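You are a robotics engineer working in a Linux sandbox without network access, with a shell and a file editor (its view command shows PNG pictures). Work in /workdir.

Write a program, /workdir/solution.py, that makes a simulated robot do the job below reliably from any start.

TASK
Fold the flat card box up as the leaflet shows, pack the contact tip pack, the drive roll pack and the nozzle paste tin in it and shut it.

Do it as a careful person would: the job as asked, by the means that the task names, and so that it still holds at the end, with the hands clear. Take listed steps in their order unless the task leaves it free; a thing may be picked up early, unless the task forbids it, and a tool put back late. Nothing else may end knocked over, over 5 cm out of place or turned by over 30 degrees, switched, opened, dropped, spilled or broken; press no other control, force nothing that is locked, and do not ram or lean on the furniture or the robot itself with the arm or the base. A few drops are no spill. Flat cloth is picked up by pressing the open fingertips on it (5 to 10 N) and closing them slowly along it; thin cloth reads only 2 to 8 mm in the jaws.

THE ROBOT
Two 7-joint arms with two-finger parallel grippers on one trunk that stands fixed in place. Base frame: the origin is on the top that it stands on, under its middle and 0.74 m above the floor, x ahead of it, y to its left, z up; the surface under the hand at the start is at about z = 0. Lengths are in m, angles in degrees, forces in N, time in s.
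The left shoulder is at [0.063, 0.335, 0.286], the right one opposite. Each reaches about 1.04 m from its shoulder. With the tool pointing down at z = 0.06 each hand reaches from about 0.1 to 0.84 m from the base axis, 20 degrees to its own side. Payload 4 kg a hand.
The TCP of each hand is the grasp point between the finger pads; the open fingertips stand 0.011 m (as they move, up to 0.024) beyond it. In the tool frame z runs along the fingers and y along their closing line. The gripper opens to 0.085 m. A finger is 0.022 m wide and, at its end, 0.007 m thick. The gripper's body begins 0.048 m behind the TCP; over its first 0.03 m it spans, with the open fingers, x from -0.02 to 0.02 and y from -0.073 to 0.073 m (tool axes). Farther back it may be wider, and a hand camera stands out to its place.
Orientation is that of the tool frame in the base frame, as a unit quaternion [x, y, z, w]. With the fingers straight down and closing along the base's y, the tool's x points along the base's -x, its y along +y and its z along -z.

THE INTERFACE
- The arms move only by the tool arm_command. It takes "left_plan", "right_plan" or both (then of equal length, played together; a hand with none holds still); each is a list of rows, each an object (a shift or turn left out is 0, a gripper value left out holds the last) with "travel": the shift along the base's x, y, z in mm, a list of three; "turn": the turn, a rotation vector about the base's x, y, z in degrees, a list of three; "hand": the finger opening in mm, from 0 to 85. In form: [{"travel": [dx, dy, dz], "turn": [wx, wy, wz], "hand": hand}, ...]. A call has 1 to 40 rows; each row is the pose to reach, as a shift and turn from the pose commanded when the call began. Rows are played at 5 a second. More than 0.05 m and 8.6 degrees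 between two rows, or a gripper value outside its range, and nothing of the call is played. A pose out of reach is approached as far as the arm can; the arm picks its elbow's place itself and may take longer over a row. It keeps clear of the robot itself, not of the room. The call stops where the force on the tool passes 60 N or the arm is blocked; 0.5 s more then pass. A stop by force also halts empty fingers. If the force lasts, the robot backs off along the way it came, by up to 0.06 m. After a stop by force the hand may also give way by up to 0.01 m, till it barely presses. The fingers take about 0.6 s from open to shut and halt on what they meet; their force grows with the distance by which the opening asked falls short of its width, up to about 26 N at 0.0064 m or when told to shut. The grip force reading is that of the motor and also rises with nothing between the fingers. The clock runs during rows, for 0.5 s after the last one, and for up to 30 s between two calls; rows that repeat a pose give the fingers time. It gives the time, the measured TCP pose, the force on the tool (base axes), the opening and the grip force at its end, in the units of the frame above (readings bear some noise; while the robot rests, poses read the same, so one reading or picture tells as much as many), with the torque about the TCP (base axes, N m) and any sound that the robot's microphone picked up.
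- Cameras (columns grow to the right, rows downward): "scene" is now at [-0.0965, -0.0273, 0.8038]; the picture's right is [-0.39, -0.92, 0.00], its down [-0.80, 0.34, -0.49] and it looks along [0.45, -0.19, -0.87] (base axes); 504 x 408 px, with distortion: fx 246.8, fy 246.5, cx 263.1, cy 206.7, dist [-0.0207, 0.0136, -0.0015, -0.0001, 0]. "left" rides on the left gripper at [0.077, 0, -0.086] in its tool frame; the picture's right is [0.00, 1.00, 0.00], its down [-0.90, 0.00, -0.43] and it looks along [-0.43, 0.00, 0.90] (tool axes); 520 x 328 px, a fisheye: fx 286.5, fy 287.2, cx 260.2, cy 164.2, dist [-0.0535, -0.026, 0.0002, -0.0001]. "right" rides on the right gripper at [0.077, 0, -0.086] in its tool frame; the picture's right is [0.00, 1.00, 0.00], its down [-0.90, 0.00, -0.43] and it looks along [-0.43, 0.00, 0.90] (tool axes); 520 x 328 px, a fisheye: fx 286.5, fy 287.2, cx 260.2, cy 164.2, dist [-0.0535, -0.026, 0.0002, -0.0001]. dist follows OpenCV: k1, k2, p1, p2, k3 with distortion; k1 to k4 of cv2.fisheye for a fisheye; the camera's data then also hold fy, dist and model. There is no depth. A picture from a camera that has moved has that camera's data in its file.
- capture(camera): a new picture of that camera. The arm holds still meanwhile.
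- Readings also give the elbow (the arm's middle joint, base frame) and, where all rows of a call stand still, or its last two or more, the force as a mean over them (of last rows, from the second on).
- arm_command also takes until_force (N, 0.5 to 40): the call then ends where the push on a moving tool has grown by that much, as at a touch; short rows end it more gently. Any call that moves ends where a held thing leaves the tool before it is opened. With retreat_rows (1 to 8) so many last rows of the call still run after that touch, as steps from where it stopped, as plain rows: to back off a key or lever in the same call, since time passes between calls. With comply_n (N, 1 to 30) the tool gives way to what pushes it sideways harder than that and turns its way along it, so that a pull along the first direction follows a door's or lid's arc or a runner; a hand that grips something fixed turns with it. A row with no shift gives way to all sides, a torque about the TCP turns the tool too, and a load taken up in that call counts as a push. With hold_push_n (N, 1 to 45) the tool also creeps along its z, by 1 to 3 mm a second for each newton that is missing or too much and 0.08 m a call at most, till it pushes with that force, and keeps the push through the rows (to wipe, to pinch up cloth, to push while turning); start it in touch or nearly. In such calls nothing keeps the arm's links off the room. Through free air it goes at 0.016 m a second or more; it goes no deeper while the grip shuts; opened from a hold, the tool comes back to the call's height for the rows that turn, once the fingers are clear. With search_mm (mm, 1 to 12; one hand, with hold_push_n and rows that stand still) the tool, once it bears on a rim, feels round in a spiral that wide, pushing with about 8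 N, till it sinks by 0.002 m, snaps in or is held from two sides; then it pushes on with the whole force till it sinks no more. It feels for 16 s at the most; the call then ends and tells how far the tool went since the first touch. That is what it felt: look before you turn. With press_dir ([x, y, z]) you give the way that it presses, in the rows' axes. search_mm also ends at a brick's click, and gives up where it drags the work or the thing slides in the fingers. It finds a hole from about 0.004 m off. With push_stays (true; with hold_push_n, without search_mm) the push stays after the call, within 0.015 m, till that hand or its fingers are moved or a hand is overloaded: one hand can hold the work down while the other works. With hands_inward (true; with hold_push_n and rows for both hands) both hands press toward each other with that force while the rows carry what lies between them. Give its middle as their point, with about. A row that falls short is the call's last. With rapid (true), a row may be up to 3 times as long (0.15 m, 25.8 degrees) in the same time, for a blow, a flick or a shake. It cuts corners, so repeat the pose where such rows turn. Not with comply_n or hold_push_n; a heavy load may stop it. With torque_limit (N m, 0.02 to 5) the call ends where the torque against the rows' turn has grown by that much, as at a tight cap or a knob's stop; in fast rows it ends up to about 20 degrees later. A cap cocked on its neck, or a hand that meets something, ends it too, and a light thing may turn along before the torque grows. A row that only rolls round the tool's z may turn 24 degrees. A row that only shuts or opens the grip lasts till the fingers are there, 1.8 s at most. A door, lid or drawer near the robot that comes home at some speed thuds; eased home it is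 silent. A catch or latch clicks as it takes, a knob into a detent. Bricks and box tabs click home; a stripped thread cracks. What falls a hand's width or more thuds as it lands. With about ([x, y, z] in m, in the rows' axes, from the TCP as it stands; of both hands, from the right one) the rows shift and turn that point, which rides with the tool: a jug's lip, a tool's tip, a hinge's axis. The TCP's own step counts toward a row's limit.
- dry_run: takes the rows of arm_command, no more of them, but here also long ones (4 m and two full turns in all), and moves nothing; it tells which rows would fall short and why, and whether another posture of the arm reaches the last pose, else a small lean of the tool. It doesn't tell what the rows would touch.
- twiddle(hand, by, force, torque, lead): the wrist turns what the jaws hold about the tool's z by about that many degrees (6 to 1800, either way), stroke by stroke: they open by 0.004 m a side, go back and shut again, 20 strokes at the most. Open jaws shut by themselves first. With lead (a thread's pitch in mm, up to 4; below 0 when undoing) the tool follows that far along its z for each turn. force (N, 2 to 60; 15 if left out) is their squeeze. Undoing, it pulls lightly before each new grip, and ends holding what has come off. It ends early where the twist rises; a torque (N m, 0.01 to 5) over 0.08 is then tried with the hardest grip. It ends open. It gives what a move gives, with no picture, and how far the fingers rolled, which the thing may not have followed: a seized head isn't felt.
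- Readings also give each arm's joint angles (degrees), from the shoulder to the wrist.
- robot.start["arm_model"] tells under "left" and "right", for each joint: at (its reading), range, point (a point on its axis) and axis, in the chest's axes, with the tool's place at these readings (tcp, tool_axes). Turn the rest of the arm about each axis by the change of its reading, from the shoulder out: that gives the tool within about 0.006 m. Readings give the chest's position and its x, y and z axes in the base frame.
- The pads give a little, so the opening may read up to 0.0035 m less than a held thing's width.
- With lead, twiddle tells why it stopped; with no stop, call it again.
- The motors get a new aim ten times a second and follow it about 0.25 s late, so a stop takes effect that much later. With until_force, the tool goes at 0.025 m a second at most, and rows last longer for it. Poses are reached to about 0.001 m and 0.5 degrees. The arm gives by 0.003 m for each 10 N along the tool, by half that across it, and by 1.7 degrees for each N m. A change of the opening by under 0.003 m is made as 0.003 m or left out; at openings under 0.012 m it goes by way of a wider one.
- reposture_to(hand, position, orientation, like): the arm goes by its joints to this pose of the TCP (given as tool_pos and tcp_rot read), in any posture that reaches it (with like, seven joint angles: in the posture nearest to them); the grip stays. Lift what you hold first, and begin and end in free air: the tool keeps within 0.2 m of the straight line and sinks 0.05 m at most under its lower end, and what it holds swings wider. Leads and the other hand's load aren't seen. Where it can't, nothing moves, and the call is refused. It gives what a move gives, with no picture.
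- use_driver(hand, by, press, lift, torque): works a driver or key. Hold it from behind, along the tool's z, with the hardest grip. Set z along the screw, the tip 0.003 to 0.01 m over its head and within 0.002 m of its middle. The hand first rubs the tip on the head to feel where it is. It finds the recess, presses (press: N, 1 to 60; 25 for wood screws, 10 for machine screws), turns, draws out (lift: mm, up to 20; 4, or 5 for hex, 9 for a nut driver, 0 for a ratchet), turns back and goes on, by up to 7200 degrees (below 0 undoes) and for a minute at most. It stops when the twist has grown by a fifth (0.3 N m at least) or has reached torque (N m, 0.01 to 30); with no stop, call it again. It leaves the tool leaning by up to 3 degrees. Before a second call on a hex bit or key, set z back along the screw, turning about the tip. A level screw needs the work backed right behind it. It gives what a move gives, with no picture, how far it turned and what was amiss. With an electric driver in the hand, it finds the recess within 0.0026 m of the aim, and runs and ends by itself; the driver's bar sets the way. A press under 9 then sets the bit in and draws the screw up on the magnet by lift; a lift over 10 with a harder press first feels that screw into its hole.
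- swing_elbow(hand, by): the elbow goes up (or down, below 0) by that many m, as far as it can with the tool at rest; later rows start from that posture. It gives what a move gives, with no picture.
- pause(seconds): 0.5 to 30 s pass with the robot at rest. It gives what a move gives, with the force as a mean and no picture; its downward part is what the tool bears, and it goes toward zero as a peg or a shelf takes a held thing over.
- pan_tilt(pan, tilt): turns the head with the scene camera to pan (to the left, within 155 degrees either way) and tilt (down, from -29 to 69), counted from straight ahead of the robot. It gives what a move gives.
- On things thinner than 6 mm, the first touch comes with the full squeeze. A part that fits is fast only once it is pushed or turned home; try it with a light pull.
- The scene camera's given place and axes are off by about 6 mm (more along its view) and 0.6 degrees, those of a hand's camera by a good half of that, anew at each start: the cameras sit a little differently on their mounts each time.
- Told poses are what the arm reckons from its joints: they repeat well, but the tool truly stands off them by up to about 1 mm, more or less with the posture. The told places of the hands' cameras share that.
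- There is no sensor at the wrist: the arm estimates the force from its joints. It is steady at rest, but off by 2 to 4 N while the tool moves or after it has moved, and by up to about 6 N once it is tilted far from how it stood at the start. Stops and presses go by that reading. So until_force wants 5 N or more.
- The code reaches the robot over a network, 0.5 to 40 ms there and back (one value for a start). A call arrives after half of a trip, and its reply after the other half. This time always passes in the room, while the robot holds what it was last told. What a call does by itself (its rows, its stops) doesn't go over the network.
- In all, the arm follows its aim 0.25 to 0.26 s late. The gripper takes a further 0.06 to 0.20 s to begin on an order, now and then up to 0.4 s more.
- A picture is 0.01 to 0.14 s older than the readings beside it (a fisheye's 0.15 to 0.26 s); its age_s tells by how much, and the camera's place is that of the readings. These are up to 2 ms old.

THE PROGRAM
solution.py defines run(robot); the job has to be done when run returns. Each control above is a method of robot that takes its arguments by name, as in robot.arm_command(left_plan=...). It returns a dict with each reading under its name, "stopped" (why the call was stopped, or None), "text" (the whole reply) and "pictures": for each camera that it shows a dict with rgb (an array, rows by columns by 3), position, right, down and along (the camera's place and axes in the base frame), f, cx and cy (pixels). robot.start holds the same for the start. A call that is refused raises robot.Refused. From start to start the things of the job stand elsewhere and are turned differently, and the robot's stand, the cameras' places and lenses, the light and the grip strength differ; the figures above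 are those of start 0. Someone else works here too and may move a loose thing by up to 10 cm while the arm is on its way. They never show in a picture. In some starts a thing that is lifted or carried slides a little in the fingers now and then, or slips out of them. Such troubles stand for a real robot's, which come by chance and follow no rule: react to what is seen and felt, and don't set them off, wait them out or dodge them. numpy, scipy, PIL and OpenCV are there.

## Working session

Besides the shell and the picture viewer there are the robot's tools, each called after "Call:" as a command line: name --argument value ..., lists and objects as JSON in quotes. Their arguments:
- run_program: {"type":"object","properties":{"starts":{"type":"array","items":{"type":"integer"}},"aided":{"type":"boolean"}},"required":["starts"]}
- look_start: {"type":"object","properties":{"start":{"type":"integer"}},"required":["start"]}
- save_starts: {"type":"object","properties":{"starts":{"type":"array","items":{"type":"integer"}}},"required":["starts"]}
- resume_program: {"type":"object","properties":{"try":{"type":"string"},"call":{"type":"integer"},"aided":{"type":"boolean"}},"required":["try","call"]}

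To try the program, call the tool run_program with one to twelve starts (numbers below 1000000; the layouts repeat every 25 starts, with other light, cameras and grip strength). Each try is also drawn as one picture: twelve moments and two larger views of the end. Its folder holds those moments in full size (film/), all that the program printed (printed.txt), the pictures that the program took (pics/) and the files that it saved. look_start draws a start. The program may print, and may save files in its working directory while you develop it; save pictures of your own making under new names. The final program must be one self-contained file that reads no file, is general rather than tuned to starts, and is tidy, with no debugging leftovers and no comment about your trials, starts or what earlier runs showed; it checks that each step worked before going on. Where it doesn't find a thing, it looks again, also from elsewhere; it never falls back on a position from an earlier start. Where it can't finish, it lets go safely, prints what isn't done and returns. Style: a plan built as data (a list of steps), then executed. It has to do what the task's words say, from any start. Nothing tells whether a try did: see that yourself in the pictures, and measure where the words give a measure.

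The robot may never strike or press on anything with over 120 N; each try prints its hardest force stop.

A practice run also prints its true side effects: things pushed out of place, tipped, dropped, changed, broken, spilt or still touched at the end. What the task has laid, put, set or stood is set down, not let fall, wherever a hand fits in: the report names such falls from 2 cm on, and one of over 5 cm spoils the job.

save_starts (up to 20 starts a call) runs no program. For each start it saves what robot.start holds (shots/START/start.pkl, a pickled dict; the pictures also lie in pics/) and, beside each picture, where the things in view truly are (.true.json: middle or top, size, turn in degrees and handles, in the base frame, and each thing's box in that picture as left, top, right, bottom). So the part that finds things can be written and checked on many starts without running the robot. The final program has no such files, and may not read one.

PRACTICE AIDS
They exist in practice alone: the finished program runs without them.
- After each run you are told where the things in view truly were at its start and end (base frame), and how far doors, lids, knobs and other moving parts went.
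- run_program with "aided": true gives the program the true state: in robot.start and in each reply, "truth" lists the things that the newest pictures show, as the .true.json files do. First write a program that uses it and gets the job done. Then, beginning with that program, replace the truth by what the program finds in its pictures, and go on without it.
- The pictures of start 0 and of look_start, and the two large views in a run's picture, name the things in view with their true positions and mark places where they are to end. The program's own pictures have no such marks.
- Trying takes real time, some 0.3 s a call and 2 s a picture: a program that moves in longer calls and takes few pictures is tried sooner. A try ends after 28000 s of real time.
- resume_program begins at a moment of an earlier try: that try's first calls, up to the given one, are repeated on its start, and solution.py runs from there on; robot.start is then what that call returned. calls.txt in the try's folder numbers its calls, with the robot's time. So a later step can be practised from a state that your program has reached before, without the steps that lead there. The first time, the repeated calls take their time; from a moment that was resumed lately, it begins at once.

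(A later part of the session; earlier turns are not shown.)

```bash
cd /workdir && cat src/f1_view.py
```

```text
# ---------------------------------------------------------------- pictures

TABLE_WARMTH, CARD_WARMTH = -0.235, 0.43     # log of red over blue, against neutral grey
WARMTH_BINS = np.linspace(-1, 1, 201)


class Camera:
    """What has been learned about one camera: its colour cast and how it sits on its mount."""

    def __init__(self, columns):
        self.columns, self.mount, self.votes = columns, np.eye(4), np.zeros(len(WARMTH_BINS) - 1)

    def cast(self, warmths):
        """The warmth of neutral grey, told from where grey, table and card cluster in all pictures so far."""
        self.votes += np.histogram(warmths, WARMTH_BINS)[0]
        votes, casts = np.sqrt(ndimage.gaussian_filter1d(self.votes, 2)), np.arange(-0.16, 0.27, 0.005)
        fit = sum(np.interp(casts + known, WARMTH_BINS[1:] - 0.005, votes) for known in (TABLE_WARMTH, 0, CARD_WARMTH))
        return casts[fit.argmax()]


class View:
    """One picture, with what its pixels look like."""

    def __init__(self, camera, picture, balls, radii):
        self.camera, self.lens, self.trim = camera, picture, np.eye(4)
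        self.told = pose(1000 * np.array(picture["position"]), np.column_stack([picture[k] for k in ("right", "down", "along")]))
        self.rgb = np.asarray(picture["rgb"], np.float32)
        red, green, blue = np.moveaxis(np.log(cv2.GaussianBlur(self.rgb, (0, 0), 0.7) + 2), -1, 0)
        self.shade, self.light = green, np.exp(green) / np.percentile(np.exp(green), 85)
        cast = camera.cast((red - blue)[self.light > 0.4])
        self.warmth, self.green = red - blue - cast, green - (red + blue) / 2
        self.table = (np.abs(self.warmth + 0.3) < 0.15) & (np.abs(self.green) < 0.07) & (self.light > 0.25)
        self.card = (self.warmth > 0.24) & (self.warmth < 1.2) & (np.abs(self.green - 0.07) < 0.12) & (self.light > 0.1)
        self.hidden = self.covered(self.ball_rims(balls, radii))
        self.shown = 1 - self.hidden.astype(np.float32)
        self.kind = (self.card.astype(np.float32) - self.table) * self.shown

    @property
    def frame(self):
        return self.told @ self.camera.mount @ self.trim

    def project(self, points):
        """Pixels for points in the base frame; far off the picture for points that are out of view."""
        x, y, z = np.moveaxis(unapply(self.frame, points), -1, 0)
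        lens, k, off_axis = self.lens, self.lens["dist"], np.hypot(x, y) + 1e-9
        angle = np.arctan2(off_axis, z)
        if lens["model"] == "fisheye":
            square = angle * angle
            scale = angle * (1 + square * (k[0] + square * (k[1] + square * (k[2] + square * k[3])))) / off_axis
            u, v = x * scale, y * scale
        else:
            x, y = x / np.maximum(z, 1), y / np.maximum(z, 1)
            square = x * x + y * y
            scale = 1 + square * (k[0] + square * (k[1] + square * k[4]))
            u = x * scale + 2 * k[2] * x * y + k[3] * (square + 2 * x * x)
            v = y * scale + 2 * k[3] * x * y + k[2] * (square + 2 * y * y)
        return np.stack([np.where(angle < 1.02, lens["cx"] + lens["f"] * u, -999), lens["cy"] + lens["fy"] * v], -1)

    @staticmethod
    def read(image, pixels, outside=0):
        return ndimage.map_coordinates(np.asarray(image, np.float32), [pixels[..., 1], pixels[..., 0]], order=1, cval=outside)

    def at(self, image, points, outside=0):
        return self.read(image, self.project(points), outside)

    def ball_rims(self, balls, radii):
        far = norm(balls - self.frame[:3, 3]) > radii + 25
        balls, radii = balls[far], radii[far]
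        sight = unit(balls - self.frame[:3, 3])
        across = unit(np.cross(sight, self.frame[:3, 0] + 0.01))
        cosine, sine = cos_sin(np.arange(0, 360, 20)[:, None, None])
        return np.swapaxes(balls + radii[:, None] * (cosine * across + sine * np.cross(sight, across)), 0, 1)

    def covered(self, clouds):
        """The pixels inside the outlines of some clouds of points."""
        mask = np.zeros(self.light.shape, np.uint8)
        for cloud in clouds:
            pixels = self.project(cloud)
            pixels = pixels[pixels[:, 0] > -999].round().astype(np.int32)
            if len(pixels) > 2:
                cv2.fillConvexPoly(mask, cv2.convexHull(pixels), 1)
        return mask > 0


def seek(views, evidence, points, weights, origin, reach, swing):
    """The frame near the origin where weighted points gather most evidence, and the mean that they gather there."""
    size = norm(points).max()
    step = max(min(max(reach) / 4, size / 10), max(reach) / 20)
    spin = min(np.degrees(step / size) * 1.7, 12)
    evidence = [np.asarray(image, np.float32) for image in evidence]
    xs, ys, yaws = [np.arange(-(limit // pitch), limit // pitch + 1) * pitch for limit, pitch in zip((*reach, swing), (step, step, spin))]
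    while True:
        frames = grid_frames(origin, xs, ys, yaws).reshape(-1, 4, 4)
        scores = np.concatenate([sum(view.at(image, placed(part, points)) for view, image in zip(views, evidence)) @ weights
                                 for part in np.array_split(frames, len(frames) // 2000 + 1)])
        origin = frames[scores.argmax()]
        if step < 1.2:
            return origin, scores.max() / np.abs(weights).sum()
        step, spin = step / 2, spin / 2
        xs = ys = np.arange(-3, 4) * step
        yaws = np.arange(-3, 4) * spin if swing else [0]


def patch(xs, ys, z=0):
    return np.stack(np.broadcast_arrays(np.asarray(xs, float)[:, None], ys, z), -1).reshape(-1, 3)


def bench_points(scene, pitch, z=0):
    return apply(scene.bench, patch(*[np.arange(-half, half, pitch) for half in scene.bench_half], z))


def find_bench(views):
    """The frame and half sizes of the blue top. Its back is the long side along which the dark wall stands."""
    steps = np.arange(-1300, 1300, 6)
    points = patch(steps, steps)
    votes = sum(view.at((2 * (view.table & (view.warmth < -0.17)) - 1) * ~view.hidden, points) for view in views)
    labels = ndimage.label(ndimage.binary_opening(votes.reshape(len(steps), -1) > 0.3, np.ones((7, 7))))[0].ravel()
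    points = points[(labels > 0) & (np.bincount(labels)[labels] > 700)]
    if not len(points):
        raise Trouble("the bench is not in sight")

    def extent(yaw):
        return np.percentile(unapply(flat_pose(0, 0, yaw), points)[:, :2], (0.3, 99.7), axis=0) + vec(-4, 4)[:, None]

    yaw = min(np.arange(0, 90, 0.5), key=lambda yaw: np.diff(extent(yaw), axis=0).prod())
    yaw += 90 * np.diff(extent(yaw), axis=0).argmax()
    low, high = extent(yaw)
    middle, half = flat_pose(0, 0, yaw) @ flat_pose(*(low + high) / 2, 0), (high - low) / 2
    beyond = patch(np.linspace(-half[0], half[0], 40), half[1] + vec(30, 60))
    return min((middle, middle @ flat_pose(0, 0, 180)), key=lambda frame: np.nanmedian(
        [view.at(view.light, apply(frame, beyond), np.nan) for view in views])), half


def leaflet_points(xs, shares):
    """Points of the leaflet's face, by how far up it they are."""
    return np.vstack([patch(xs, LEAFLET_FACE[0, 1:2] + share * (LEAFLET_FACE[2, 1] - LEAFLET_FACE[0, 1]), share * LEAFLET_FACE[2, 2])
                      for share in shares])


def find_leaflet(views, origin, reach, swing):
    """Fits the leaning board to the cream pixels, with bare table before it and beside it."""
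    evidence = []
    for view in views:
        cream = np.clip((cv2.GaussianBlur(view.warmth, (0, 0), 1) - 0.02) / 0.03, -0.3, 1) * np.where(view.card, 0.3, 1)
        evidence.append(np.where(view.table | (view.light < 0.45), -1, cream) * ~view.hidden)
    across = np.linspace(-204, 204, 9)
    inside = np.vstack([leaflet_points(across, (0.02, 0.25, 0.5, 0.75, 0.98)), patch(across[[0, -1]], vec(0, 85))])
    outside = np.vstack([leaflet_points((-217, 217), np.linspace(0, 1, 7)), patch(across, vec(-104))])
    return seek(views, evidence, np.vstack([inside, outside]), np.r_[np.ones(len(inside)), -np.ones(len(outside))], origin, reach, swing)


def leaflet_cover(view, scene):
    corners = np.vstack([LEAFLET_FACE, LEAFLET_FACE[:2] * vec(1, -1, 1)]) * 1.03
    return view.covered([apply(scene.leaflet, np.vstack([np.linspace(a, b, 12) for a, b in product(corners, corners)]))])


def face_points(angles, spacing):
    """Points spread over the faces of all panels, in the box frame, and the panel that each is on."""
    frames, grid = panel_frames(angles), patch(np.arange(-6, 7) * spacing, np.arange(-186, 318, spacing), CARD / 2)
    inside = (PANEL_PLANES[..., :3] @ grid.T - PANEL_PLANES[..., 3:]).max(1) < -0.5
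    return np.vstack([apply(frames[name], grid[chosen]) for name, chosen in zip(PANELS, inside)])


def find_box(views, scene):
    """The place where the box, in its present shape, covers most card and least table."""
    evidence = [(view.card - 2.0 * view.table) * ~(view.hidden | leaflet_cover(view, scene)) for view in views]
    spots, points = bench_points(scene, 12), face_points(scene.angles, 22)
    card = np.array([view.at(image, spots) > 0.5 for view, image in zip(views, evidence)])
    if card.any(0).sum() < 30:
        raise Trouble("the box is not in sight")
    best, middle = np.argsort(-card.sum(1))[:2], pose(points.mean(0) * vec(1, 1, 0))
    found, _ = seek([views[k] for k in best], [evidence[k] for k in best], unapply(middle, points), np.ones(len(points)),
                    pose(np.median(spots[card.any(0)], 0)), (130, 130), 180)
    return found @ np.linalg.inv(middle)


def item_colour(view, name):
    tint = ITEMS[name].tint
    return (tint[0] * view.warmth + tint[1] * view.green > tint[2]) & (view.light > 0.04)


def item_points(item, grow, z):
    """Points round an item, so far outside its outline."""
    half = item.size[:2] / 2 + grow
    if item.round:
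        return np.column_stack([*(half[:, None] * cos_sin(np.arange(0, 360, 20))), np.full(18, z)])
    shares = np.linspace(-1, 1, 5)
    return np.vstack([patch(half[0] * shares, half[1] * vec(-1, 1), z), patch(half[0] * vec(-1, 1), half[1] * shares[1:-1], z)])


def find_item(views, scene, name, spots):
    """The item's frame, if a patch of its colour and size shows near one of the spots."""
    item = ITEMS[name]
    blind = [view.hidden | leaflet_cover(view, scene) for view in views]
    colours = [item_colour(view, name) & ~mask for view, mask in zip(views, blind)]
    votes = sum(view.at(ndimage.uniform_filter(colour * 1.0, 5), spots) for view, colour in zip(views, colours))
    if votes.max() < 0.15:
        return None
    start = np.median(spots[(norm(spots - spots[votes.argmax()]) < 50) & (votes > 0.3 * votes.max())], 0)
    near = [k for k, view in enumerate(views) if view.at(~blind[k], start[None])[0] > 0.5]
    near = sorted(near, key=lambda k: norm(views[k].frame[:3, 3] - start))[:2]
    evidence = [np.where((views[k].table | views[k].card) & ~colours[k], -1, 1) * ~blind[k] for k in near]
    inside = np.vstack([item_points(item, grow, z) for grow, z in ((-2, item.size[2]), (-9, item.size[2]), (-2, 2))])
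    outside = np.vstack([item_points(item, 3, z) for z in (0, item.size[2])])
    frame, score = seek([views[k] for k in near], evidence, np.vstack([inside, outside]),
                        np.r_[np.ones(len(inside)), np.full(len(outside), -0.5)], pose(start * vec(1, 1, 0)), (28, 28), 90 * (not item.round))
    return frame if score > 0.3 * len(near) else None
```

```bash
cd /workdir && cat src/f2_outline.py src/f3_eyes.py
```

```text
# ---------------------------------------------------------------- fitting the box to pictures

CREASES = list(PANELS)[1:]
CREASE_RANGES = {"ear": (-75, 135), "front": (0, 93), "top": (0, 99), "inner": (0, 108), "back": (0, 93), "lid": (0, 96)}


def ancestry(name):
    return [name] + ancestry(PANELS[name].parent) if name else []


def rim_samples(spacing):
    """Points along the outlines of the flat panels, the outlines' directions there and the panels' numbers."""
    samples = [(a + (k + 0.5) / count * (b - a), unit(b - a), number)
               for number, panel in enumerate(PANELS.values()) for a, b in zip(panel.outline, np.roll(panel.outline, -1, 0))
               for count in [round(norm(b - a) / spacing)] for k in range(count)]
    return [np.array(column) for column in zip(*samples)]


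RIM_POINTS, RIM_DIRECTIONS, RIM_PANELS = rim_samples(10)
RIM_POINTS[(RIM_POINTS[:, 1] == INNER_EDGE) & (np.abs(np.abs(RIM_POINTS[:, 0]) - 48) < 17), 1] -= TAB
RIM_CREASES = np.array([[crease in ancestry(name) for crease in CREASES] for name in PANELS])[RIM_PANELS]
HINGE_POINTS = np.array([PANELS[name].hinge for name in CREASES])
HINGE_AXES = np.array([np.cross(PANELS[name].out, Z) for name in CREASES])


def rotated(frames, vectors):
    return np.einsum("nij,nj->ni", frames[:, :3, :3], vectors)


def depth_behind(frames, eye, points):
    """How far beyond each point its line of sight first meets a panel."""
    normals = PANEL_PLANES[..., :3] @ np.swapaxes(frames[:, :3, :3], 1, 2)
    closing = (normals @ (points - eye).T).astype(np.float32) + 1e-6
    shares = (PANEL_PLANES[..., 3:] - normals @ (eye - frames[:, :3, 3])[..., None]).astype(np.float32) / closing
    enter, leave = np.where(closing < 0, shares, 0).max(1), np.where(closing > 0, shares, np.inf).min(1)
    return (np.where(enter < leave, enter, np.inf).min(0) - 1) * norm(points - eye)


class Outline:
    """The edges that a box of this place and shape would show in a view."""

    def __init__(self, view, box, angles):
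        self.view, self.box, eye = view, box, view.frame[:3, 3]
        self.frames = box @ np.array([frame for name, frame in panel_frames(angles).items() if name])
        points = rotated(self.frames[RIM_PANELS], RIM_POINTS) + self.frames[RIM_PANELS, :3, 3]
        samples = np.flatnonzero(view.at(view.shown, points) > 0.9)
        across = unit(np.cross(rotated(self.frames[RIM_PANELS[samples]], RIM_DIRECTIONS[samples]), points[samples] - eye))
        self.samples, self.across = np.tile(samples, 2), np.vstack([across, -across])
        facing = np.abs((self.across * self.frames[RIM_PANELS[self.samples], :3, 2]).sum(1, keepdims=True))
        self.points = points[self.samples] + CARD / 2 * facing * self.across
        self.pixel = norm(self.points - eye) / view.lens["f"]
        self.margin = 1.5 + 1.3 * self.pixel
        self.drop = depth_behind(self.frames, eye, self.points + 0.5 * self.across)
        self.free = np.isinf(self.drop)

    def profiles(self, image, offsets, chosen=slice(None)):
        """What the image holds at these offsets [edge point, n] across the edges."""
        return self.view.at(image, self.points[chosen, None] + offsets[..., None] * self.across[chosen, None])

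    def matches(self):
        """For each edge point, from -1 where the picture contradicts it to 1 where it shows the edge."""
        inner, outer = self.profiles(self.view.kind, self.margin[:, None] * vec(-1, 1)).T
        matches = np.where(self.free, np.minimum(inner, -outer), np.minimum(inner, 0))
        step = ~self.free & (self.drop > 8) & (self.points[:, 2] > 3 * CARD) & (inner > 0.5) & (outer > 0.5)
        contrast = np.ptp(self.profiles(self.view.shade, self.margin[step, None] * np.linspace(-1.2, 0.6, 5), step), axis=1)
        matches[step] = np.clip((contrast - 0.15) / 0.15, -0.7, 1)
        return matches

    def levers(self):
        """How far each edge point moves across itself for a unit change of the box's place, its angles and the camera's mount."""
        camera, points, across = self.view.frame, self.points, self.across
        hinges = rotated(self.frames[1:], HINGE_POINTS) + self.frames[1:, :3, 3]
        folds = (np.cross(points[:, None] - hinges, across[:, None]) * rotated(self.frames[1:], HINGE_AXES)).sum(-1)
        return np.column_stack([across[:, :2], np.radians(np.cross(points - self.box[:3, 3], across)[:, 2]),
                                np.radians(folds) * RIM_CREASES[self.samples], -across @ camera[:3, :3],
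                                -np.radians(np.cross(points - camera[:3, 3], across) @ camera[:3, :3])])

    def misses(self, reach):
        """The points of the silhouette near which card gives way to table, and how far outside them it does."""
        chosen = np.flatnonzero(self.free)
        offsets = reach[chosen, None] * np.linspace(-1, 1, 41)
        warmth = self.profiles(self.view.warmth, offsets, chosen) - 0.13
        crossing = (warmth[:, :-1] > 0) & (warmth[:, 1:] <= 0)
        share = warmth[:, :-1] / np.where(crossing, -np.diff(warmth), np.inf)
        found = np.where(crossing, offsets[:, :-1] + share * np.diff(offsets), 999)
        found = found[np.arange(len(found)), np.abs(found).argmin(1)]
        chosen, found = chosen[found < 999], found[found < 999]
        inner, outer = self.profiles(self.view.kind, found[:, None] + self.margin[chosen, None] * vec(-1, 1), chosen).T
        clean = (inner > 0.5) & (outer < -0.5)
        return chosen[clean], found[clean]


def agreement(views, box, angles):
    return sum(Outline(view, box, angles).matches().sum() for view in views)


def silhouette_match(views, box, angles):
    """The share of the box's silhouette that is where it should be, of all that can be checked."""
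    matches = np.concatenate([outline.matches()[outline.free] for outline in (Outline(view, box, angles) for view in views)])
    return (matches > 0.3).sum() / ((np.abs(matches) > 0.3).sum() + 3)


def scan_crease(views, box, angles, name, reach):
    """The angle of one crease that agrees best with the views, and by how much it beats clearly different ones."""
    low, high = CREASE_RANGES.get(name[0] if isinstance(name, tuple) else name, (0, 135))
    trials = np.arange(low, high + 1, 3.)
    trials = trials[np.abs(trials - angles[name]) <= reach]
    scores = ndimage.gaussian_filter1d([agreement(views, box, {**angles, name: angle}) for angle in trials], 0.6, mode="nearest")
    scores -= np.abs(trials - angles[name]) / 40
    off = np.abs(trials - trials[scores.argmax()])
    return (np.average(trials[off < 7], weights=np.exp((scores[off < 7] - scores.max()) / 3)),
            scores.max() - scores[off > 13].max(initial=-99))


def small_move(change):
    return pose(change[:3], Rotation.from_rotvec(np.radians(change[3:])).as_matrix())


class Tracker:
    """An iterated Kalman filter for the box's place, its crease angles and how the cameras sit on their mounts."""
    MOUNT_ERRORS = {"scene": (6, 0.6), "left": (3, 0.35), "right": (3, 0.35)}
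    PICTURE_ERRORS = np.repeat((0.6, 0.1), 3)
    BOX = 3 + len(CREASES)

    def __init__(self, scene):
        self.scene = scene
        self.cameras = {name: Camera(self.BOX + 6 * k + np.arange(6)) for k, name in enumerate(self.MOUNT_ERRORS)}
        self.spread = np.diag(np.r_[np.full(self.BOX, 0.1), np.repeat(list(self.MOUNT_ERRORS.values()), 3)] ** 2)

    def doubt_place(self, shift, yaw):
        self.spread[:3, :3] += np.diag(vec(shift, shift, yaw) ** 2)

    def doubt_angle(self, name, error, afresh=False):
        k = 3 + CREASES.index(name)
        if afresh:
            self.spread[k], self.spread[:, k] = 0, 0
        self.spread[k, k] += error ** 2

    def place_error(self):
        return np.sqrt(np.diag(self.spread)[:3] @ vec(1, 1, 4))

    def update(self, views):
        """Fits all to the silhouettes. Keeps the fit only if it matches them, and tells whether it does."""
        scene, size = self.scene, len(self.spread)
        prior = linalg.block_diag(self.spread, np.diag(np.tile(self.PICTURE_ERRORS, len(views)) ** 2))
        spread, change = prior, np.zeros(len(prior))
        box, angles = scene.box, scene.angles
        for narrowing in (1, 0.7, 0.45, 0.25, 0.1, 0, 0):
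            information = np.linalg.inv(prior)
            pull = -information @ change
            for k, view in enumerate(views):
                outline, columns = Outline(view, box, angles), np.r_[:self.BOX, view.camera.columns, size + 6 * k + np.arange(6)]
                levers = np.zeros((len(outline.points), len(prior)))
                levers[:, columns] = outline.levers()[:, np.r_[:self.BOX + 6, -6:0]]
                unsure = np.sqrt(((levers @ (spread + narrowing ** 2 * prior)) * levers).sum(1))
                chosen, misses = outline.misses(outline.margin + 2.5 * unsure)
                levers, noise = levers[chosen], np.hypot(0.5, 0.3 * outline.pixel[chosen])
                weights = 1 / (noise ** 2 * (1 + len(chosen) / 25) * (1 + (misses / (1.5 * noise + unsure[chosen])) ** 2) ** 2)
                information = information + levers.T * weights @ levers
                pull += levers.T @ (weights * misses)
            spread = np.linalg.inv(information)
            change += spread @ pull
            box = shifted(scene.box @ flat_pose(0, 0, change[2]), [*change[:2], 0])
            angles = {name: scene.angles.get(name, 0) + step for name, step in zip(CREASES, change[3:])}
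            for view, own in zip(views, change[size:].reshape(-1, 6)):
                view.trim = small_move(change[view.camera.columns] + own)
        match = silhouette_match(views, box, angles)
        log_fit(self, match, change)
        if match > 0.75:
            scene.box, scene.angles, self.spread = box, angles, spread[:size, :size]
            for camera in self.cameras.values():
                camera.mount = camera.mount @ small_move(change[camera.columns])
        for view, own in zip(views, change[size:].reshape(-1, 6)):
            view.trim = small_move(own * (match > 0.75))
        return match > 0.75


# ---------------------------------------------------------------- keeping track of things

class Eyes:
    """Keeps the scene up to date from the cameras."""
    HEAD = vec(-120, 0, 800)

    def __init__(self, rig, scene):
        self.rig, self.scene, self.tracker = rig, scene, Tracker(scene)
        self.loose = set()     # creases that have been folded and are free to swing
        self.unseen = {}       # creases that have been worked and not seen since, with their angles before
        self.faced, self.panorama = None, []

    def picture(self, camera):
        hiding = {hand: np.r_[:10] if hand == camera else np.r_[:len(BALL_RADII)] for hand in HANDS}
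        balls = np.vstack([np.column_stack([self.rig.body(hand), BALL_RADII])[hiding[hand]] for hand in HANDS] + [TRUNK_BALLS])
        reply = self.rig.call("capture", camera=camera)
        log_picture(self, camera, reply)
        return View(self.tracker.cameras[camera], reply["pictures"][camera], balls[:, :3], balls[:, 3] + 3)

    def turn_head(self, pan, tilt):
        self.rig.take(self.rig.call("pan_tilt", pan=float(np.clip(pan, -150, 150)), tilt=float(min(tilt, 68))), ())

    def look(self, point, hands):
        """Pictures from the hands and from the head, which turns toward the point."""
        if self.faced is None or norm(point - self.faced) > 150:
            x, y, z = point - self.HEAD
            self.turn_head(np.degrees(np.arctan2(y, x)), np.degrees(np.arctan2(-z, np.hypot(x, y))))
            self.faced = point
        self.rig.wait(0.5)
        return [self.picture(camera) for camera in (*hands, "scene")]

    def look_round(self):
        self.faced, self.panorama = None, []
        for pan in (-144, -72, 0, 72, 144):
            self.turn_head(pan, 58)
            self.rig.wait(0.5)
            self.panorama.append(self.picture("scene"))

    def sweep(self):
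        """Finds the bench, the leaflet, the box and those items that the head can see."""
        scene = self.scene
        self.look_round()
        scene.bench, scene.bench_half = find_bench(self.panorama)
        scene.leaflet = find_leaflet(self.panorama, scene.bench, scene.bench_half - 90, 40)[0]
        self.place_box_afresh()
        self.note_items(self.panorama)

    def sharpen(self):
        """Goes over the head's pictures again, once it is known how its camera sits."""
        self.scene.leaflet = find_leaflet(self.panorama, self.scene.leaflet, (24, 24), 5)[0]
        self.note_items(self.panorama)

    def place_box_afresh(self):
        self.scene.box = find_box(self.panorama, self.scene)
        self.tracker.doubt_place(12, 2.5)
        self.tracker.update(self.panorama)

    def doubt(self, shift, yaw, expected=()):
        """Takes note that the box has been handled, and of the angles that this was meant to leave."""
        self.tracker.doubt_place(shift, yaw)
        for name in self.loose:
            self.tracker.doubt_angle(name, 3.5)
        for name in expected:
            self.unseen.setdefault(name, self.scene.angles.get(name, 0))
            self.scene.angles[name] = expected[name]
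            self.loose.add(name)

    def lock(self, angles):
        """Takes note of creases that are now held at known angles."""
        for name, angle in angles.items():
            self.scene.angles[name] = angle
            self.tracker.doubt_angle(name, 0.6, afresh=True)
            self.unseen.pop(name, None)
            self.loose.discard(name)

    def fit(self, views, creases):
        """Searches the whole range of the creases, given with their earlier angles, and then fits all closely."""
        scene, leads = self.scene, {}
        guesses = [{**scene.angles, **{name: before + share * (scene.angles[name] - before) for name, before in creases.items()}}
                   for share in np.linspace(1, 0, 9 if creases else 1)]
        scene.angles = max(guesses, key=lambda angles: agreement(views, scene.box, angles) + 3 * (angles is guesses[0]))
        for name in sorted(creases, key=CREASES.index):
            scene.angles[name], leads[name] = scan_crease(views, scene.box, scene.angles, name, 360)
            self.tracker.doubt_angle(name, 3 if leads[name] > 3 else 12, afresh=True)
        if not self.tracker.update(views):
            return False
        for name in leads:
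            scene.angles[name], lead = scan_crease(views, scene.box, scene.angles, name, 18)
            self.tracker.doubt_angle(name, 2 if lead > 3 else 12, afresh=True)
            if min(lead, leads[name] + 2) > 3:
                self.unseen.pop(name, None)
        log_leads(self, leads)
        return True

    def watch_box(self, hands, within=np.inf):
        """Sees where the box is and how it is folded; it is a setback if it is not within so much of where it was."""
        scene, before, angles = self.scene, self.scene.box, dict(self.scene.angles)
        views = self.look(apply(before, 60 * Y), hands)
        for attempt in range(3):
            if attempt == 2:
                self.look_round()
                scene.box = find_box(self.panorama, scene)
            if self.fit(views, {**{name: angles[name] for name in self.loose if attempt}, **self.unseen}):
                break
            scene.angles = dict(angles)
            self.tracker.doubt_place(10, 2.5)
        else:
            raise Trouble("the box does not look as it should")
        log_box(self, attempt)
        self.check_items(views)
        if apart(before, scene.box) @ vec(1, 2) > within:
            raise Trouble("the box is not where it was")
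        return views

    def note_items(self, views, names=ITEMS):
        """Looks for the items all over the bench; gives those that it finds."""
        found = {name: find_item(views, self.scene, name, bench_points(self.scene, 8, 14)) for name in names}
        found = {name: frame for name, frame in found.items() if frame is not None}
        self.scene.items.update(found)
        return found

    def check_items(self, views):
        """Forgets an item's place if the table is bare there, and looks for it again."""
        for name, frame in list(self.scene.items.items()):
            if max(view.at(-view.kind, apply(frame, item_points(ITEMS[name], -9, 9))).mean() for view in views) > 0.75:
                del self.scene.items[name]
                log('   gone', name)
                self.note_items(views, [name])

    def spot_item(self, name, point, hands):
        return name in self.note_items(self.look(point, hands), [name])

    def hiding_places(self):
        """The middles of the parts of the bench that the head does not see bare, the largest first."""
        spots = bench_points(self.scene, 15, 9)
        spots = spots[(self.scene.distance(spots) > 20) & (self.scene.box_distance(spots) > 20) & (self.scene.inset(spots) > 30)]
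        spots, places = spots[np.max([view.at(-view.kind, spots) for view in self.panorama], 0) < 0.5], []
        while len(spots) and len(places) < 8:
            near = norm(spots[:, None] - spots) < 170
            cluster = near[near.sum(1).argmax()]
            places.append(spots[cluster].mean(0))
            spots = spots[~cluster]
        return places
```

```bash
cd /workdir && cat src/a_geometry.py src/b_arm.py src/c_world.py src/e_rig.py
```

```text
"""Fold a flat mailer box, pack three spares in it and shut it.

Lengths are in mm and angles in degrees. A pose is a 4x4 matrix; that of a hand has its origin
at the tip of the shut fingers. The box frame lies under the middle of the box's floor, with y
toward the lid.
"""
import re
from contextlib import suppress
from dataclasses import dataclass, field, replace
from functools import cached_property
from itertools import product

import cv2
import numpy as np
from scipy import linalg, ndimage
from scipy.spatial.transform import Rotation

X, Y, Z = np.eye(3)
HANDS = ("left", "right")
OTHER = {"left": "right", "right": "left"}


class Trouble(Exception):
    """A step did not go as it should."""


class OutOfReach(Trouble):
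    """The robot would not go all the way."""


# ---------------------------------------------------------------- geometry

def vec(*values):
    return np.array(values, float)


def norm(v):
    return np.sqrt(np.einsum("...i,...i", v, v))


def unit(v):
    return v / norm(v)[..., None]


def cos_sin(angle):
    return np.cos(np.radians(angle)), np.sin(np.radians(angle))


def turn(axis, angle):
    return cv2.Rodrigues(unit(axis) * np.radians(angle))[0]


def pose(place, axes=np.eye(3)):
    result = np.eye(4)
    result[:3, :3], result[:3, 3] = axes, place
    return result


def flat_pose(x, y, yaw):
    return pose([x, y, 0], turn(Z, yaw))


def yaw_of(frame):
    return np.degrees(np.arctan2(frame[1, 0], frame[0, 0]))


def wrap(angle):
    return (angle + 180) % 360 - 180


def apply(frame, points):
    return points @ frame[:3, :3].T + frame[:3, 3]


def unapply(frame, points):
    return (points - frame[:3, 3]) @ frame[:3, :3]


def about(point, axis, angle):
    rotation = turn(axis, angle)
    return pose(point - rotation @ point, rotation)


def shifted(frame, shift):
    return pose(shift) @ frame


def upright(camera_side, toward=X, lean=0):
    """Axes of a hand that points down, with its wrist leaning `toward` a level direction."""
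    return turn(np.cross(Z, toward), lean) @ np.column_stack([camera_side, np.cross(-Z, camera_side), -Z])


def between(first, last, share):
    spin = Rotation.from_matrix(last[:3, :3] @ first[:3, :3].T).as_rotvec()
    return pose(first[:3, 3] + share * (last[:3, 3] - first[:3, 3]),
                Rotation.from_rotvec(share * spin).as_matrix() @ first[:3, :3])


def apart(first, last):
    """Distance and angle between two poses."""
    cosine = (np.trace(last[:3, :3] @ first[:3, :3].T) - 1) / 2
    return np.linalg.norm(last[:3, 3] - first[:3, 3]), np.degrees(np.arccos(np.clip(cosine, -1, 1)))


def placed(frames, points):
    """The points [m, 3] in each of the frames [n, 4, 4]."""
    return points @ np.swapaxes(frames[:, :3, :3], 1, 2) + frames[:, None, :3, 3]


def grid_frames(origin, xs, ys, yaws):
    """The origin, shifted and turned about itself in all combinations."""
    x, y, yaw = np.meshgrid(xs, ys, np.radians(yaws), indexing="ij")
    frames = np.tile(np.eye(4), x.shape + (1, 1))
    frames[..., :3, :3], frames[..., 0, 3], frames[..., 1, 3] = spin_matrix(yaw, 0, 1), x, y
    return origin @ frames


def spin_matrix(angle, i, j):
    """Rotations from one axis toward another, by angles in radians."""
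    result = np.zeros(np.shape(angle) + (3, 3))
    result[..., 3 - i - j, 3 - i - j] = 1
    result[..., i, i] = result[..., j, j] = np.cos(angle)
    result[..., j, i] = np.sin(angle)
    result[..., i, j] = -np.sin(angle)
    return result


def block_distance(points, frame, half):
    beyond = np.abs(unapply(frame, points)) - half
    largest = np.maximum(np.maximum(beyond[..., 0], beyond[..., 1]), beyond[..., 2])
    return norm(np.maximum(beyond, 0)) + np.minimum(largest, 0)


def rod_distance(points, start, end, radius):
    along, offset = end - start, points - start
    share = np.clip(offset @ along / (along @ along), 0, 1)
    return norm(offset - share[..., None] * along) - radius


# ---------------------------------------------------------------- the arms

SHOULDER = {"left": vec(60, 330, 285.8), "right": vec(60, -330, 285.8)}
JOINT_SIGN = {"left": vec(-1, 1, 1, 1, 1, 1, 1), "right": vec(1, 1, -1, 1, -1, 1, -1)}
JOINT_LOW = vec(-175, -126, -175, 2, -175, -117, -175)
JOINT_HIGH = vec(175, 126, 175, 145, 175, 117, 175)
UPPER_ARM, FOREARM, WRIST_TO_TIP, TCP_TO_TIP = 420.8, 314.3, 333.5, 24.0
SWIVELS = vec(0, -15, 15, -30, 30, -50, 50)
ARM_RADIUS = 50
LENS_PLACE, LENS_AXIS = vec(77, 0, -110), vec(-0.43, 0, 0.9)

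# Balls that cover the hand: x, y, distance behind the tip, radius, share of the opening added to y.
HAND_BALLS = np.array(
    [(0, side * y, back, radius, side * share) for side in (-1, 1) for y, back, radius, share in
     ((3.5, 10, 10, .5), (4, 29, 12, .5), (12, 52, 18, .5), (40, 84, 24, .13), (32, 108, 26, .15))]
    + [(0, 0, 85, 24, 0), (0, 0, 135, 41, 0), (-38, 0, 127, 24, 0), (78, 0, 124, 25, 0), (57, -24, 178, 30, 0),
       (57, 24, 178, 30, 0), (0, 0, 185, 47, 0), (0, 0, 235, 48, 0), (0, 0, 285, 50, 0), (0, 0, 333, 54, 0)])
BALL_RADII = np.r_[HAND_BALLS[:, 3], np.full(9, ARM_RADIUS)]


def tip_retreat(opening):
    """How far the fingertips draw back along the hand as they open."""
    return 57.15 * (0.9947 - np.sqrt(1 - (opening / 114.3 - 0.103) ** 2))


def swing(first, second):
    """Rotation about z by one angle and then about y by another, in radians."""
    return spin_matrix(first, 0, 1) @ spin_matrix(second, 2, 0)


def forward(hand, joints):
    """Hand poses and elbows for joint angles."""
    q = np.moveaxis(np.radians(joints * JOINT_SIGN[hand]), -1, 0)
    upper = swing(q[0], q[1])
    fore = upper @ swing(q[2], q[3])
    tool = fore @ swing(q[4], q[5]) @ spin_matrix(q[6], 0, 1) * vec(-1, -1, 1)
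    elbow = SHOULDER[hand] + UPPER_ARM * upper[..., 2]
    poses = np.zeros(tool.shape[:-2] + (4, 4))
    poses[..., :3, :3], poses[..., 3, 3] = tool, 1
    poses[..., :3, 3] = elbow + FOREARM * fore[..., 2] + WRIST_TO_TIP * tool[..., 2]
    return poses, elbow


def inverse(hand, poses, swivels=SWIVELS):
    """Joint angles [..., swivel, wrist flip, 7], elbows [..., swivel, 3] and the reach to spare."""
    reach = poses[..., None, :3, 3] - WRIST_TO_TIP * poses[..., None, :3, 2] - SHOULDER[hand]
    length = np.linalg.norm(reach, axis=-1, keepdims=True)
    line, span = reach / length, np.clip(length, 120, UPPER_ARM + FOREARM - 0.5)
    along = (UPPER_ARM ** 2 - FOREARM ** 2 + span ** 2) / (2 * span)
    up = unit(Z - line * line[..., 2:])
    cosine, sine = cos_sin(swivels[:, None])
    upper = along * line + np.sqrt(UPPER_ARM ** 2 - along ** 2) * (cosine * up + sine * np.cross(line, up))
    ahead = np.where((upper[..., :2] * line[..., :2]).sum(-1) < 0, -1, 1)
    q1 = np.arctan2(ahead * upper[..., 1], ahead * upper[..., 0])
    q2 = ahead * np.arccos(np.clip(upper[..., 2] / UPPER_ARM, -1, 1))
    frame = swing(q1, q2)
    fore = np.einsum("...ji,...j->...i", frame, unit(span * line - upper))
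    q3, q4 = np.arctan2(fore[..., 1], fore[..., 0]), np.arccos(np.clip(fore[..., 2], -1, 1))
    rest = np.swapaxes(frame @ swing(q3, q4), -1, -2) @ (poses[..., None, :3, :3] * vec(-1, -1, 1))
    joints = [np.stack([q1, q2, q3, q4, np.arctan2(flip * rest[..., 1, 2], flip * rest[..., 0, 2]),
                        flip * np.arccos(np.clip(rest[..., 2, 2], -1, 1)),
                        np.arctan2(flip * rest[..., 2, 1], -flip * rest[..., 2, 0])], -1) for flip in (1, -1)]
    return (np.degrees(np.stack(joints, -2)) * JOINT_SIGN[hand], SHOULDER[hand] + upper,
            UPPER_ARM + FOREARM - length[..., 0, 0])


def nearest_posture(hand, target, joints):
    options = inverse(hand, target, np.arange(-120, 121, 2.))[0].reshape(-1, 7)
    return options[np.argmin(((options - joints) ** 2).sum(-1))]


def compliance(hand, joints):
    """How far the fingertips give under a force, as a matrix in mm for each N."""
    poses = forward(hand, np.vstack([joints, joints + 0.01 * np.eye(7)]))[0]
    levers, axes = (poses[1:, :3, 3] - poses[0, :3, 3]) / np.radians(0.01), poses[0, :3, :3]
    return 0.95e-6 * levers.T @ levers + axes @ np.diag([0.18, 0.18, 0.32]) @ axes.T


def hand_balls(poses, opening):
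    local = np.stack(np.broadcast_arrays(
        HAND_BALLS[:, 0], HAND_BALLS[:, 1] + HAND_BALLS[:, 4] * np.asarray(opening)[..., None], -HAND_BALLS[:, 2]), -1)
    return local @ np.swapaxes(poses[..., :3, :3], -1, -2) + poses[..., None, :3, 3]


def arm_balls(hand, poses, elbow):
    wrist = poses[..., :3, 3] - WRIST_TO_TIP * poses[..., :3, 2]
    return np.stack([elbow + share * (wrist - elbow) for share in (.8, .6, .4, .2, 0)]
                    + [elbow + share * (SHOULDER[hand] - elbow) for share in (.17, .34, .5, .67)], -2)


def body_balls(hand, joints, opening):
    poses, elbow = forward(hand, joints)
    return np.concatenate([hand_balls(poses, opening), arm_balls(hand, poses, elbow)], -2)


def body_gap(first, second):
    """Clearance between each of some bodies [n, balls, 3] and each of some others [m, balls, 3]."""
    a, b = first.reshape(-1, 3), second.reshape(-1, 3)
    gaps = np.sqrt(np.maximum((a * a).sum(1)[:, None] + (b * b).sum(1) - 2 * a @ b.T, 0))
    gaps = gaps.reshape(first.shape[:2] + second.shape[:2]) - BALL_RADII
    return (gaps.min(3) - BALL_RADII[:, None]).min(1)


# ---------------------------------------------------------------- the box and the room

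CARD = 3.0
SIDE_X, EAR_Y, WALL_Y, WALL_HEIGHT, WALL_TOP = 86.5, 73.3, 76.6, 53.0, 7.0
LID_Y, FLAP_Y, WING_X, TUCK = 129.6, 273.0, 82.0, 45.0
INNER_EDGE, TAB = -188.0, 3.0


@dataclass
class Panel:
    parent: str
    hinge: np.ndarray    # a point of the crease, in the flat blank
    out: np.ndarray      # from the crease toward the free edge
    outline: np.ndarray


def blank_panels():
    def panel(parent, hinge, out, outline):
        return Panel(parent, vec(*hinge, CARD / 2), out, np.array([(*point, CARD / 2) for point in outline], float))

    def both_halves(half):
        return half + [(-x, y) for x, y in reversed(half)]

    top, inner, edge = -WALL_Y - WALL_HEIGHT, -WALL_Y - WALL_HEIGHT - WALL_TOP, SIDE_X + WALL_HEIGHT
    panels = {
        "floor": panel(None, (0, 0), X, both_halves([(SIDE_X, -WALL_Y), (SIDE_X, WALL_Y)])),
        "front": panel("floor", (0, -WALL_Y), -Y, both_halves([(88, top), (88, -WALL_Y)])),
        "top": panel("front", (0, top), -Y, both_halves([(83.2, inner), (83.2, top)])),
        "inner": panel("top", (0, inner), -Y, both_halves([(80.3, INNER_EDGE), (83.2, inner)])),
        "back": panel("floor", (0, WALL_Y), Y, both_halves([(88, WALL_Y), (88, LID_Y)])),
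        "lid": panel("back", (0, LID_Y), Y, both_halves([(WING_X, LID_Y), (WING_X, FLAP_Y)])),
        "flap": panel("lid", (0, FLAP_Y), Y, both_halves([(77.6, FLAP_Y), (65.5, FLAP_Y + TUCK)]))}
    for sx in (1, -1):
        panels["side", sx] = panel("floor", (sx * SIDE_X, 0), sx * X, [
            (sx * SIDE_X, -EAR_Y), (sx * edge, -EAR_Y), (sx * edge, EAR_Y), (sx * SIDE_X, EAR_Y)])
        for sy in (1, -1):
            panels["ear", sx, sy] = panel(("side", sx), (sx * SIDE_X, sy * EAR_Y), sy * Y, [
                (sx * x, sy * y) for x, y in ((89.5, EAR_Y), (137.7, EAR_Y), (137.7, 113.5), (128, 132.7), (89.5, 132.7))])
        panels["wing", sx] = panel("lid", (sx * WING_X, 200), sx * X, [
            (sx * x, y) for x, y in ((82, 135), (97, 141.5), (113, 159), (127, 185), (127, 248.5), (82, 267))])
    return panels


def slab_planes(outline):
    """The faces of a convex panel as outward normals and offsets, repeated to a fixed number."""
    normals = unit(np.cross(np.roll(outline, -1, 0) - outline, Z))
    normals *= np.sign(((outline - outline.mean(0)) * normals).sum(1))[:, None]
    return np.resize(np.vstack([(*Z, CARD), (*-Z, 0), np.column_stack([normals, (normals * outline).sum(1)])]), (8, 4))


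PANELS = blank_panels()
PANEL_PLANES = np.array([slab_planes(panel.outline) for panel in PANELS.values()])


def panel_frames(angles):
    """For each panel, what takes a point of the flat blank to its place in the box frame."""
    frames = {None: np.eye(4)}
    for name, panel in PANELS.items():
        frames[name] = frames[panel.parent] @ about(panel.hinge, np.cross(panel.out, Z), angles.get(name, 0))
    return frames


def panel_blocks(angles):
    frames, blocks = panel_frames(angles), []
    for name, panel in PANELS.items():
        low, high = panel.outline.min(0), panel.outline.max(0)
        blocks.append((frames[name] @ pose((low + high) / 2), (high - low + CARD * Z) / 2))
    return blocks


def card_points(angles, spacing=14):
    """Points along the outlines of all panels, in the box frame."""
    frames, points = panel_frames(angles), []
    for name, panel in PANELS.items():
        for a, b in zip(panel.outline, np.roll(panel.outline, -1, 0)):
            points.append(apply(frames[name], np.linspace(a, b, int(np.linalg.norm(b - a) / spacing) + 1, endpoint=False)))
    return np.vstack(points)


LEAFLET_FACE = np.array([(-210, -96.5, 0), (210, -96.5, 0), (210, 56, 265), (-210, 56, 265)], float)
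LEAFLET_PLANES = np.array([(1, 0, 0, 210), (-1, 0, 0, 210), (0, 0, 1, 266), (0, -1, 0, 96.5), (0, 1, 0, 96.5),
                           (0, -0.867, 0.499, 84), (0, 0.989, 0.151, 97)])
TRUNK_RODS = [(vec(0, 0, -50), vec(0, 0, 40), 56), (vec(-15, 0, 100), vec(-170, 0, 780), 37),
              (vec(-170, 0, 800), vec(-97, 0, 800), 90)] + [(top * vec(1, 1, 0), top, 52) for top in SHOULDER.values()]
TRUNK_BALLS = np.array([(*point, radius) for start, end, radius in TRUNK_RODS[:2] + TRUNK_RODS[3:] + [(vec(0, 0, 85), vec(70, 0, 85), 32)]
                        for point in np.linspace(start, end, int(norm(end - start) / 30) + 1) if point[2] > 20])
TRUNK_PLATE = (pose([-25, 0, 85]), vec(120, 32, 16))


@dataclass
class Scene:
    """What is known of the bench and the things on it."""
    bench: np.ndarray = None         # its frame, with y toward the back wall
    bench_half: np.ndarray = None
    leaflet: np.ndarray = None
    box: np.ndarray = None
    angles: dict = field(default_factory=dict)
    items: dict = field(default_factory=dict)

    def inset(self, points):
        """How far inside the bench's edges the points are."""
        local = np.abs(unapply(self.bench, points))
        return np.minimum(self.bench_half[0] - local[..., 0], self.bench_half[1] - local[..., 1])

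    def distance(self, points, card=False):
        """From the points to the trunk, the back wall, the leaflet and the items. Flat card slides under the trunk."""
        gaps = [rod_distance(points, *rod) for rod in TRUNK_RODS] + [block_distance(points, *TRUNK_PLATE)]
        if card:
            gaps = [np.where(points[..., 2] < CARD, 99, np.min(gaps, 0))]
        rail = np.interp(points[..., 2], (140, 190, 260, 310), (8, 45, 45, 8))
        gaps.append(self.bench_half[1] - rail - unapply(self.bench, points)[..., 1])
        local = unapply(self.leaflet, points)
        gaps.append(np.max([local @ plane[:3] - plane[3] for plane in LEAFLET_PLANES], 0))
        gaps += [ITEMS[name].distance(points, frame) for name, frame in self.items.items()]
        return np.min(gaps, 0)

    def box_distance(self, points):
        local = unapply(self.box, points)
        return np.min([block_distance(local, *block) for block in panel_blocks(self.angles)], 0)


@dataclass
class Item:
    size: np.ndarray
    tint: tuple    # weights of warmth and greenness, and the least that their sum is on its coloured parts
    round: bool = False

    def distance(self, points, frame):
        if self.round:
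            local = unapply(frame, points)
            return np.maximum(norm(local[..., :2]) - self.size[0] / 2, local[..., 2] - self.size[2])
        return block_distance(points, frame, self.size * vec(.5, .5, 1))


ITEMS = {"contact tip pack": Item(vec(62, 42, 18), (-1, -1, 0.62)),
         "drive roll pack": Item(vec(75, 40, 18), (-0.1, 1, 0.18)),
         "nozzle paste tin": Item(vec(50, 50, 19), (0.05, -1, 0.13), True)}


# ---------------------------------------------------------------- driving the robot

MOST_GIVE = 28     # an arm that lags its aim by much more counts as blocked


class Rig:
    """The robot in this program's units, with the poses last commanded."""

    def __init__(self, robot):
        self.robot, self.reading = robot, robot.start
        self.aim = {hand: self.measured(hand) for hand in HANDS}
        self.heard = ""

    def measured(self, hand):
        axes = Rotation.from_quat(self.reading[hand + "_tcp_rot"]).as_matrix()
        return pose(1000 * np.array(self.reading[hand + "_tool_pos"]) + TCP_TO_TIP * axes[:, 2], axes)

    def force(self, hand):
        return np.array(self.reading[hand + "_contact_force"])

    def opening(self, hand):
        return 1000 * self.reading[hand + "_gripper_width"]

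    def posture(self, hand):
        return nearest_posture(hand, self.aim[hand], np.array(self.reading[hand + "_joint angles"]))

    def body(self, hand):
        return body_balls(hand, self.posture(hand), self.opening(hand))

    def call(self, control, **arguments):
        try:
            return getattr(self.robot, control)(**arguments)
        except self.robot.Refused as refusal:
            self.aim = {hand: self.measured(hand) for hand in HANDS}
            raise Trouble(f"the robot refused: {refusal}") from None

    def take(self, reply, hands, may_stop=False):
        self.reading = reply
        self.heard += " ".join(re.findall("heard:(.*)", reply["text"]))
        log_reply(self, reply)
        if reply["stopped"] or "out of reach" in reply["text"]:
            self.aim.update({hand: self.measured(hand) for hand in hands})
            if not reply["stopped"]:
                raise OutOfReach("a pose was out of reach")
            if not may_stop:
                raise Trouble(f"the arm {reply['stopped']}")

    def rows(self, hand, waypoints, step):
        """Poses and openings, one for each row; a waypoint is a pose or a pose with an opening."""
        rows, last = [], self.aim[hand]
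        for waypoint in waypoints:
            target, opening = waypoint if isinstance(waypoint, tuple) else (waypoint, None)
            distance, angle = apart(last, target)
            count = max(1, int(np.ceil(max(distance / step, angle / 8) - 1e-6)))
            rows += [(between(last, target, (k + 1) / count), opening) for k in range(count)]
            last = target
        return rows

    def play(self, plans, step=30, carrying=False, **options):
        """Moves the hands together, each through its waypoints."""
        rows = {hand: self.rows(hand, waypoints, step) for hand, waypoints in plans.items()}
        first, count = 0, max(map(len, rows.values()))
        while first < count:
            arguments = {}
            for hand, all_rows in rows.items():
                begin, plan = self.aim[hand], []
                for k in range(first, min(first + 40, count)):
                    target, opening = all_rows[min(k, len(all_rows) - 1)]
                    spin = Rotation.from_matrix(target[:3, :3] @ begin[:3, :3].T).as_rotvec()
                    plan.append({"travel": ((target - begin) @ vec(0, 0, -TCP_TO_TIP, 1))[:3].tolist(),
                                 "turn": np.degrees(spin).tolist()})
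                    if opening is not None:
                        plan[-1]["hand"] = float(opening)
                arguments[hand + "_plan"], self.aim[hand] = plan, target
            reply = self.call("arm_command", **arguments, **options)
            let_go = re.search(r"row (\d+).*held thing left", reply["stopped"] or "")
            self.take(reply, plans, "until_force" in options or (let_go and not carrying))
            if let_go:
                remaining = {hand: all_rows[min(first + int(let_go[1]) - 1, len(all_rows) - 1):] for hand, all_rows in rows.items()}
                return self.play(remaining, step + 1, **options)
            if reply["stopped"]:
                return
            first += 40

    def move(self, hand, *waypoints, **options):
        self.play({hand: waypoints}, **options)

    def nudge(self, hand, shift, **options):
        self.move(hand, shifted(self.aim[hand], shift), **options)

    def grip(self, hand, opening):
        self.move(hand, (self.aim[hand], opening))

    def wait(self, seconds):
        self.take(self.call("pause", seconds=seconds), ())

    def loaded(self, hand, target, force):
        """The pose to ask for so that the fingertips push with that force when they are at the target."""
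        give = compliance(hand, self.posture(hand)) @ force
        return shifted(target, give * min(1, MOST_GIVE / max(norm(give), 1)))

    def lag(self, hand, direction):
        """How far the fingertips stand off their aim in that direction, which shows that they bear on something."""
        return (self.measured(hand) - self.aim[hand])[:3, 3] @ direction

    def bear(self, hand, target, force, leeway):
        """Pushes with the force from about the target on, till the fingertips go no further. Gives their pose."""
        direction, here = unit(force), target
        for _ in range(6):
            self.move(hand, self.loaded(hand, here, force), step=5)
            further = (self.measured(hand) - here)[:3, 3] @ direction
            here = shifted(here, further * direction)
            log_bear(self, hand, further, force)
            if abs((here - target)[:3, 3] @ direction) > leeway:
                break
            if abs(further) < 1:
                return here
        raise Trouble("the hand found nothing to bear on where it should be")

    def insist(self, hand):
        """Makes up for how far the arm gives under its load."""
        target = self.aim[hand][:3, 3]
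        for _ in range(3):
            missing = target - self.measured(hand)[:3, 3]
            if np.linalg.norm(missing) < 1 or np.linalg.norm(self.force(hand)) > 24:
                break
            self.nudge(hand, missing)

    def travel(self, hand, goal, scene, attempts=600):
        """Takes the arm to the posture through free air; False if there is no route."""
        if np.abs(goal - self.posture(hand)).max() < 0.5:
            return True
        for caution in (15, 40, 65):
            router = Router(hand, scene, self.opening(hand), self.body(OTHER[hand]), caution)
            route = router.route(self.posture(hand), goal, attempts)
            if route is None:
                break
            with suppress(OutOfReach):
                for joints in router.strides(route):
                    self.stride(hand, joints)
                return True
        return False

    def stride(self, hand, joints):
        """Goes by the joints; where the robot won't, as it is close to the other arm, by rows along the same path."""
        path = forward(hand, np.linspace(self.posture(hand), joints, 9))[0]
        try:
            reply = self.call(
                "reposture_to", hand=hand, position=(apply(path[-1], -TCP_TO_TIP * Z) / 1000).tolist(),
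                orientation=Rotation.from_matrix(path[-1, :3, :3]).as_quat().tolist(), like=joints.tolist())
        except Trouble:
            log('   by rows', hand)
            return self.move(hand, *path[1:])
        self.aim[hand] = path[-1]
        self.take(reply, [hand])
        log_stride(self, hand, joints)
```

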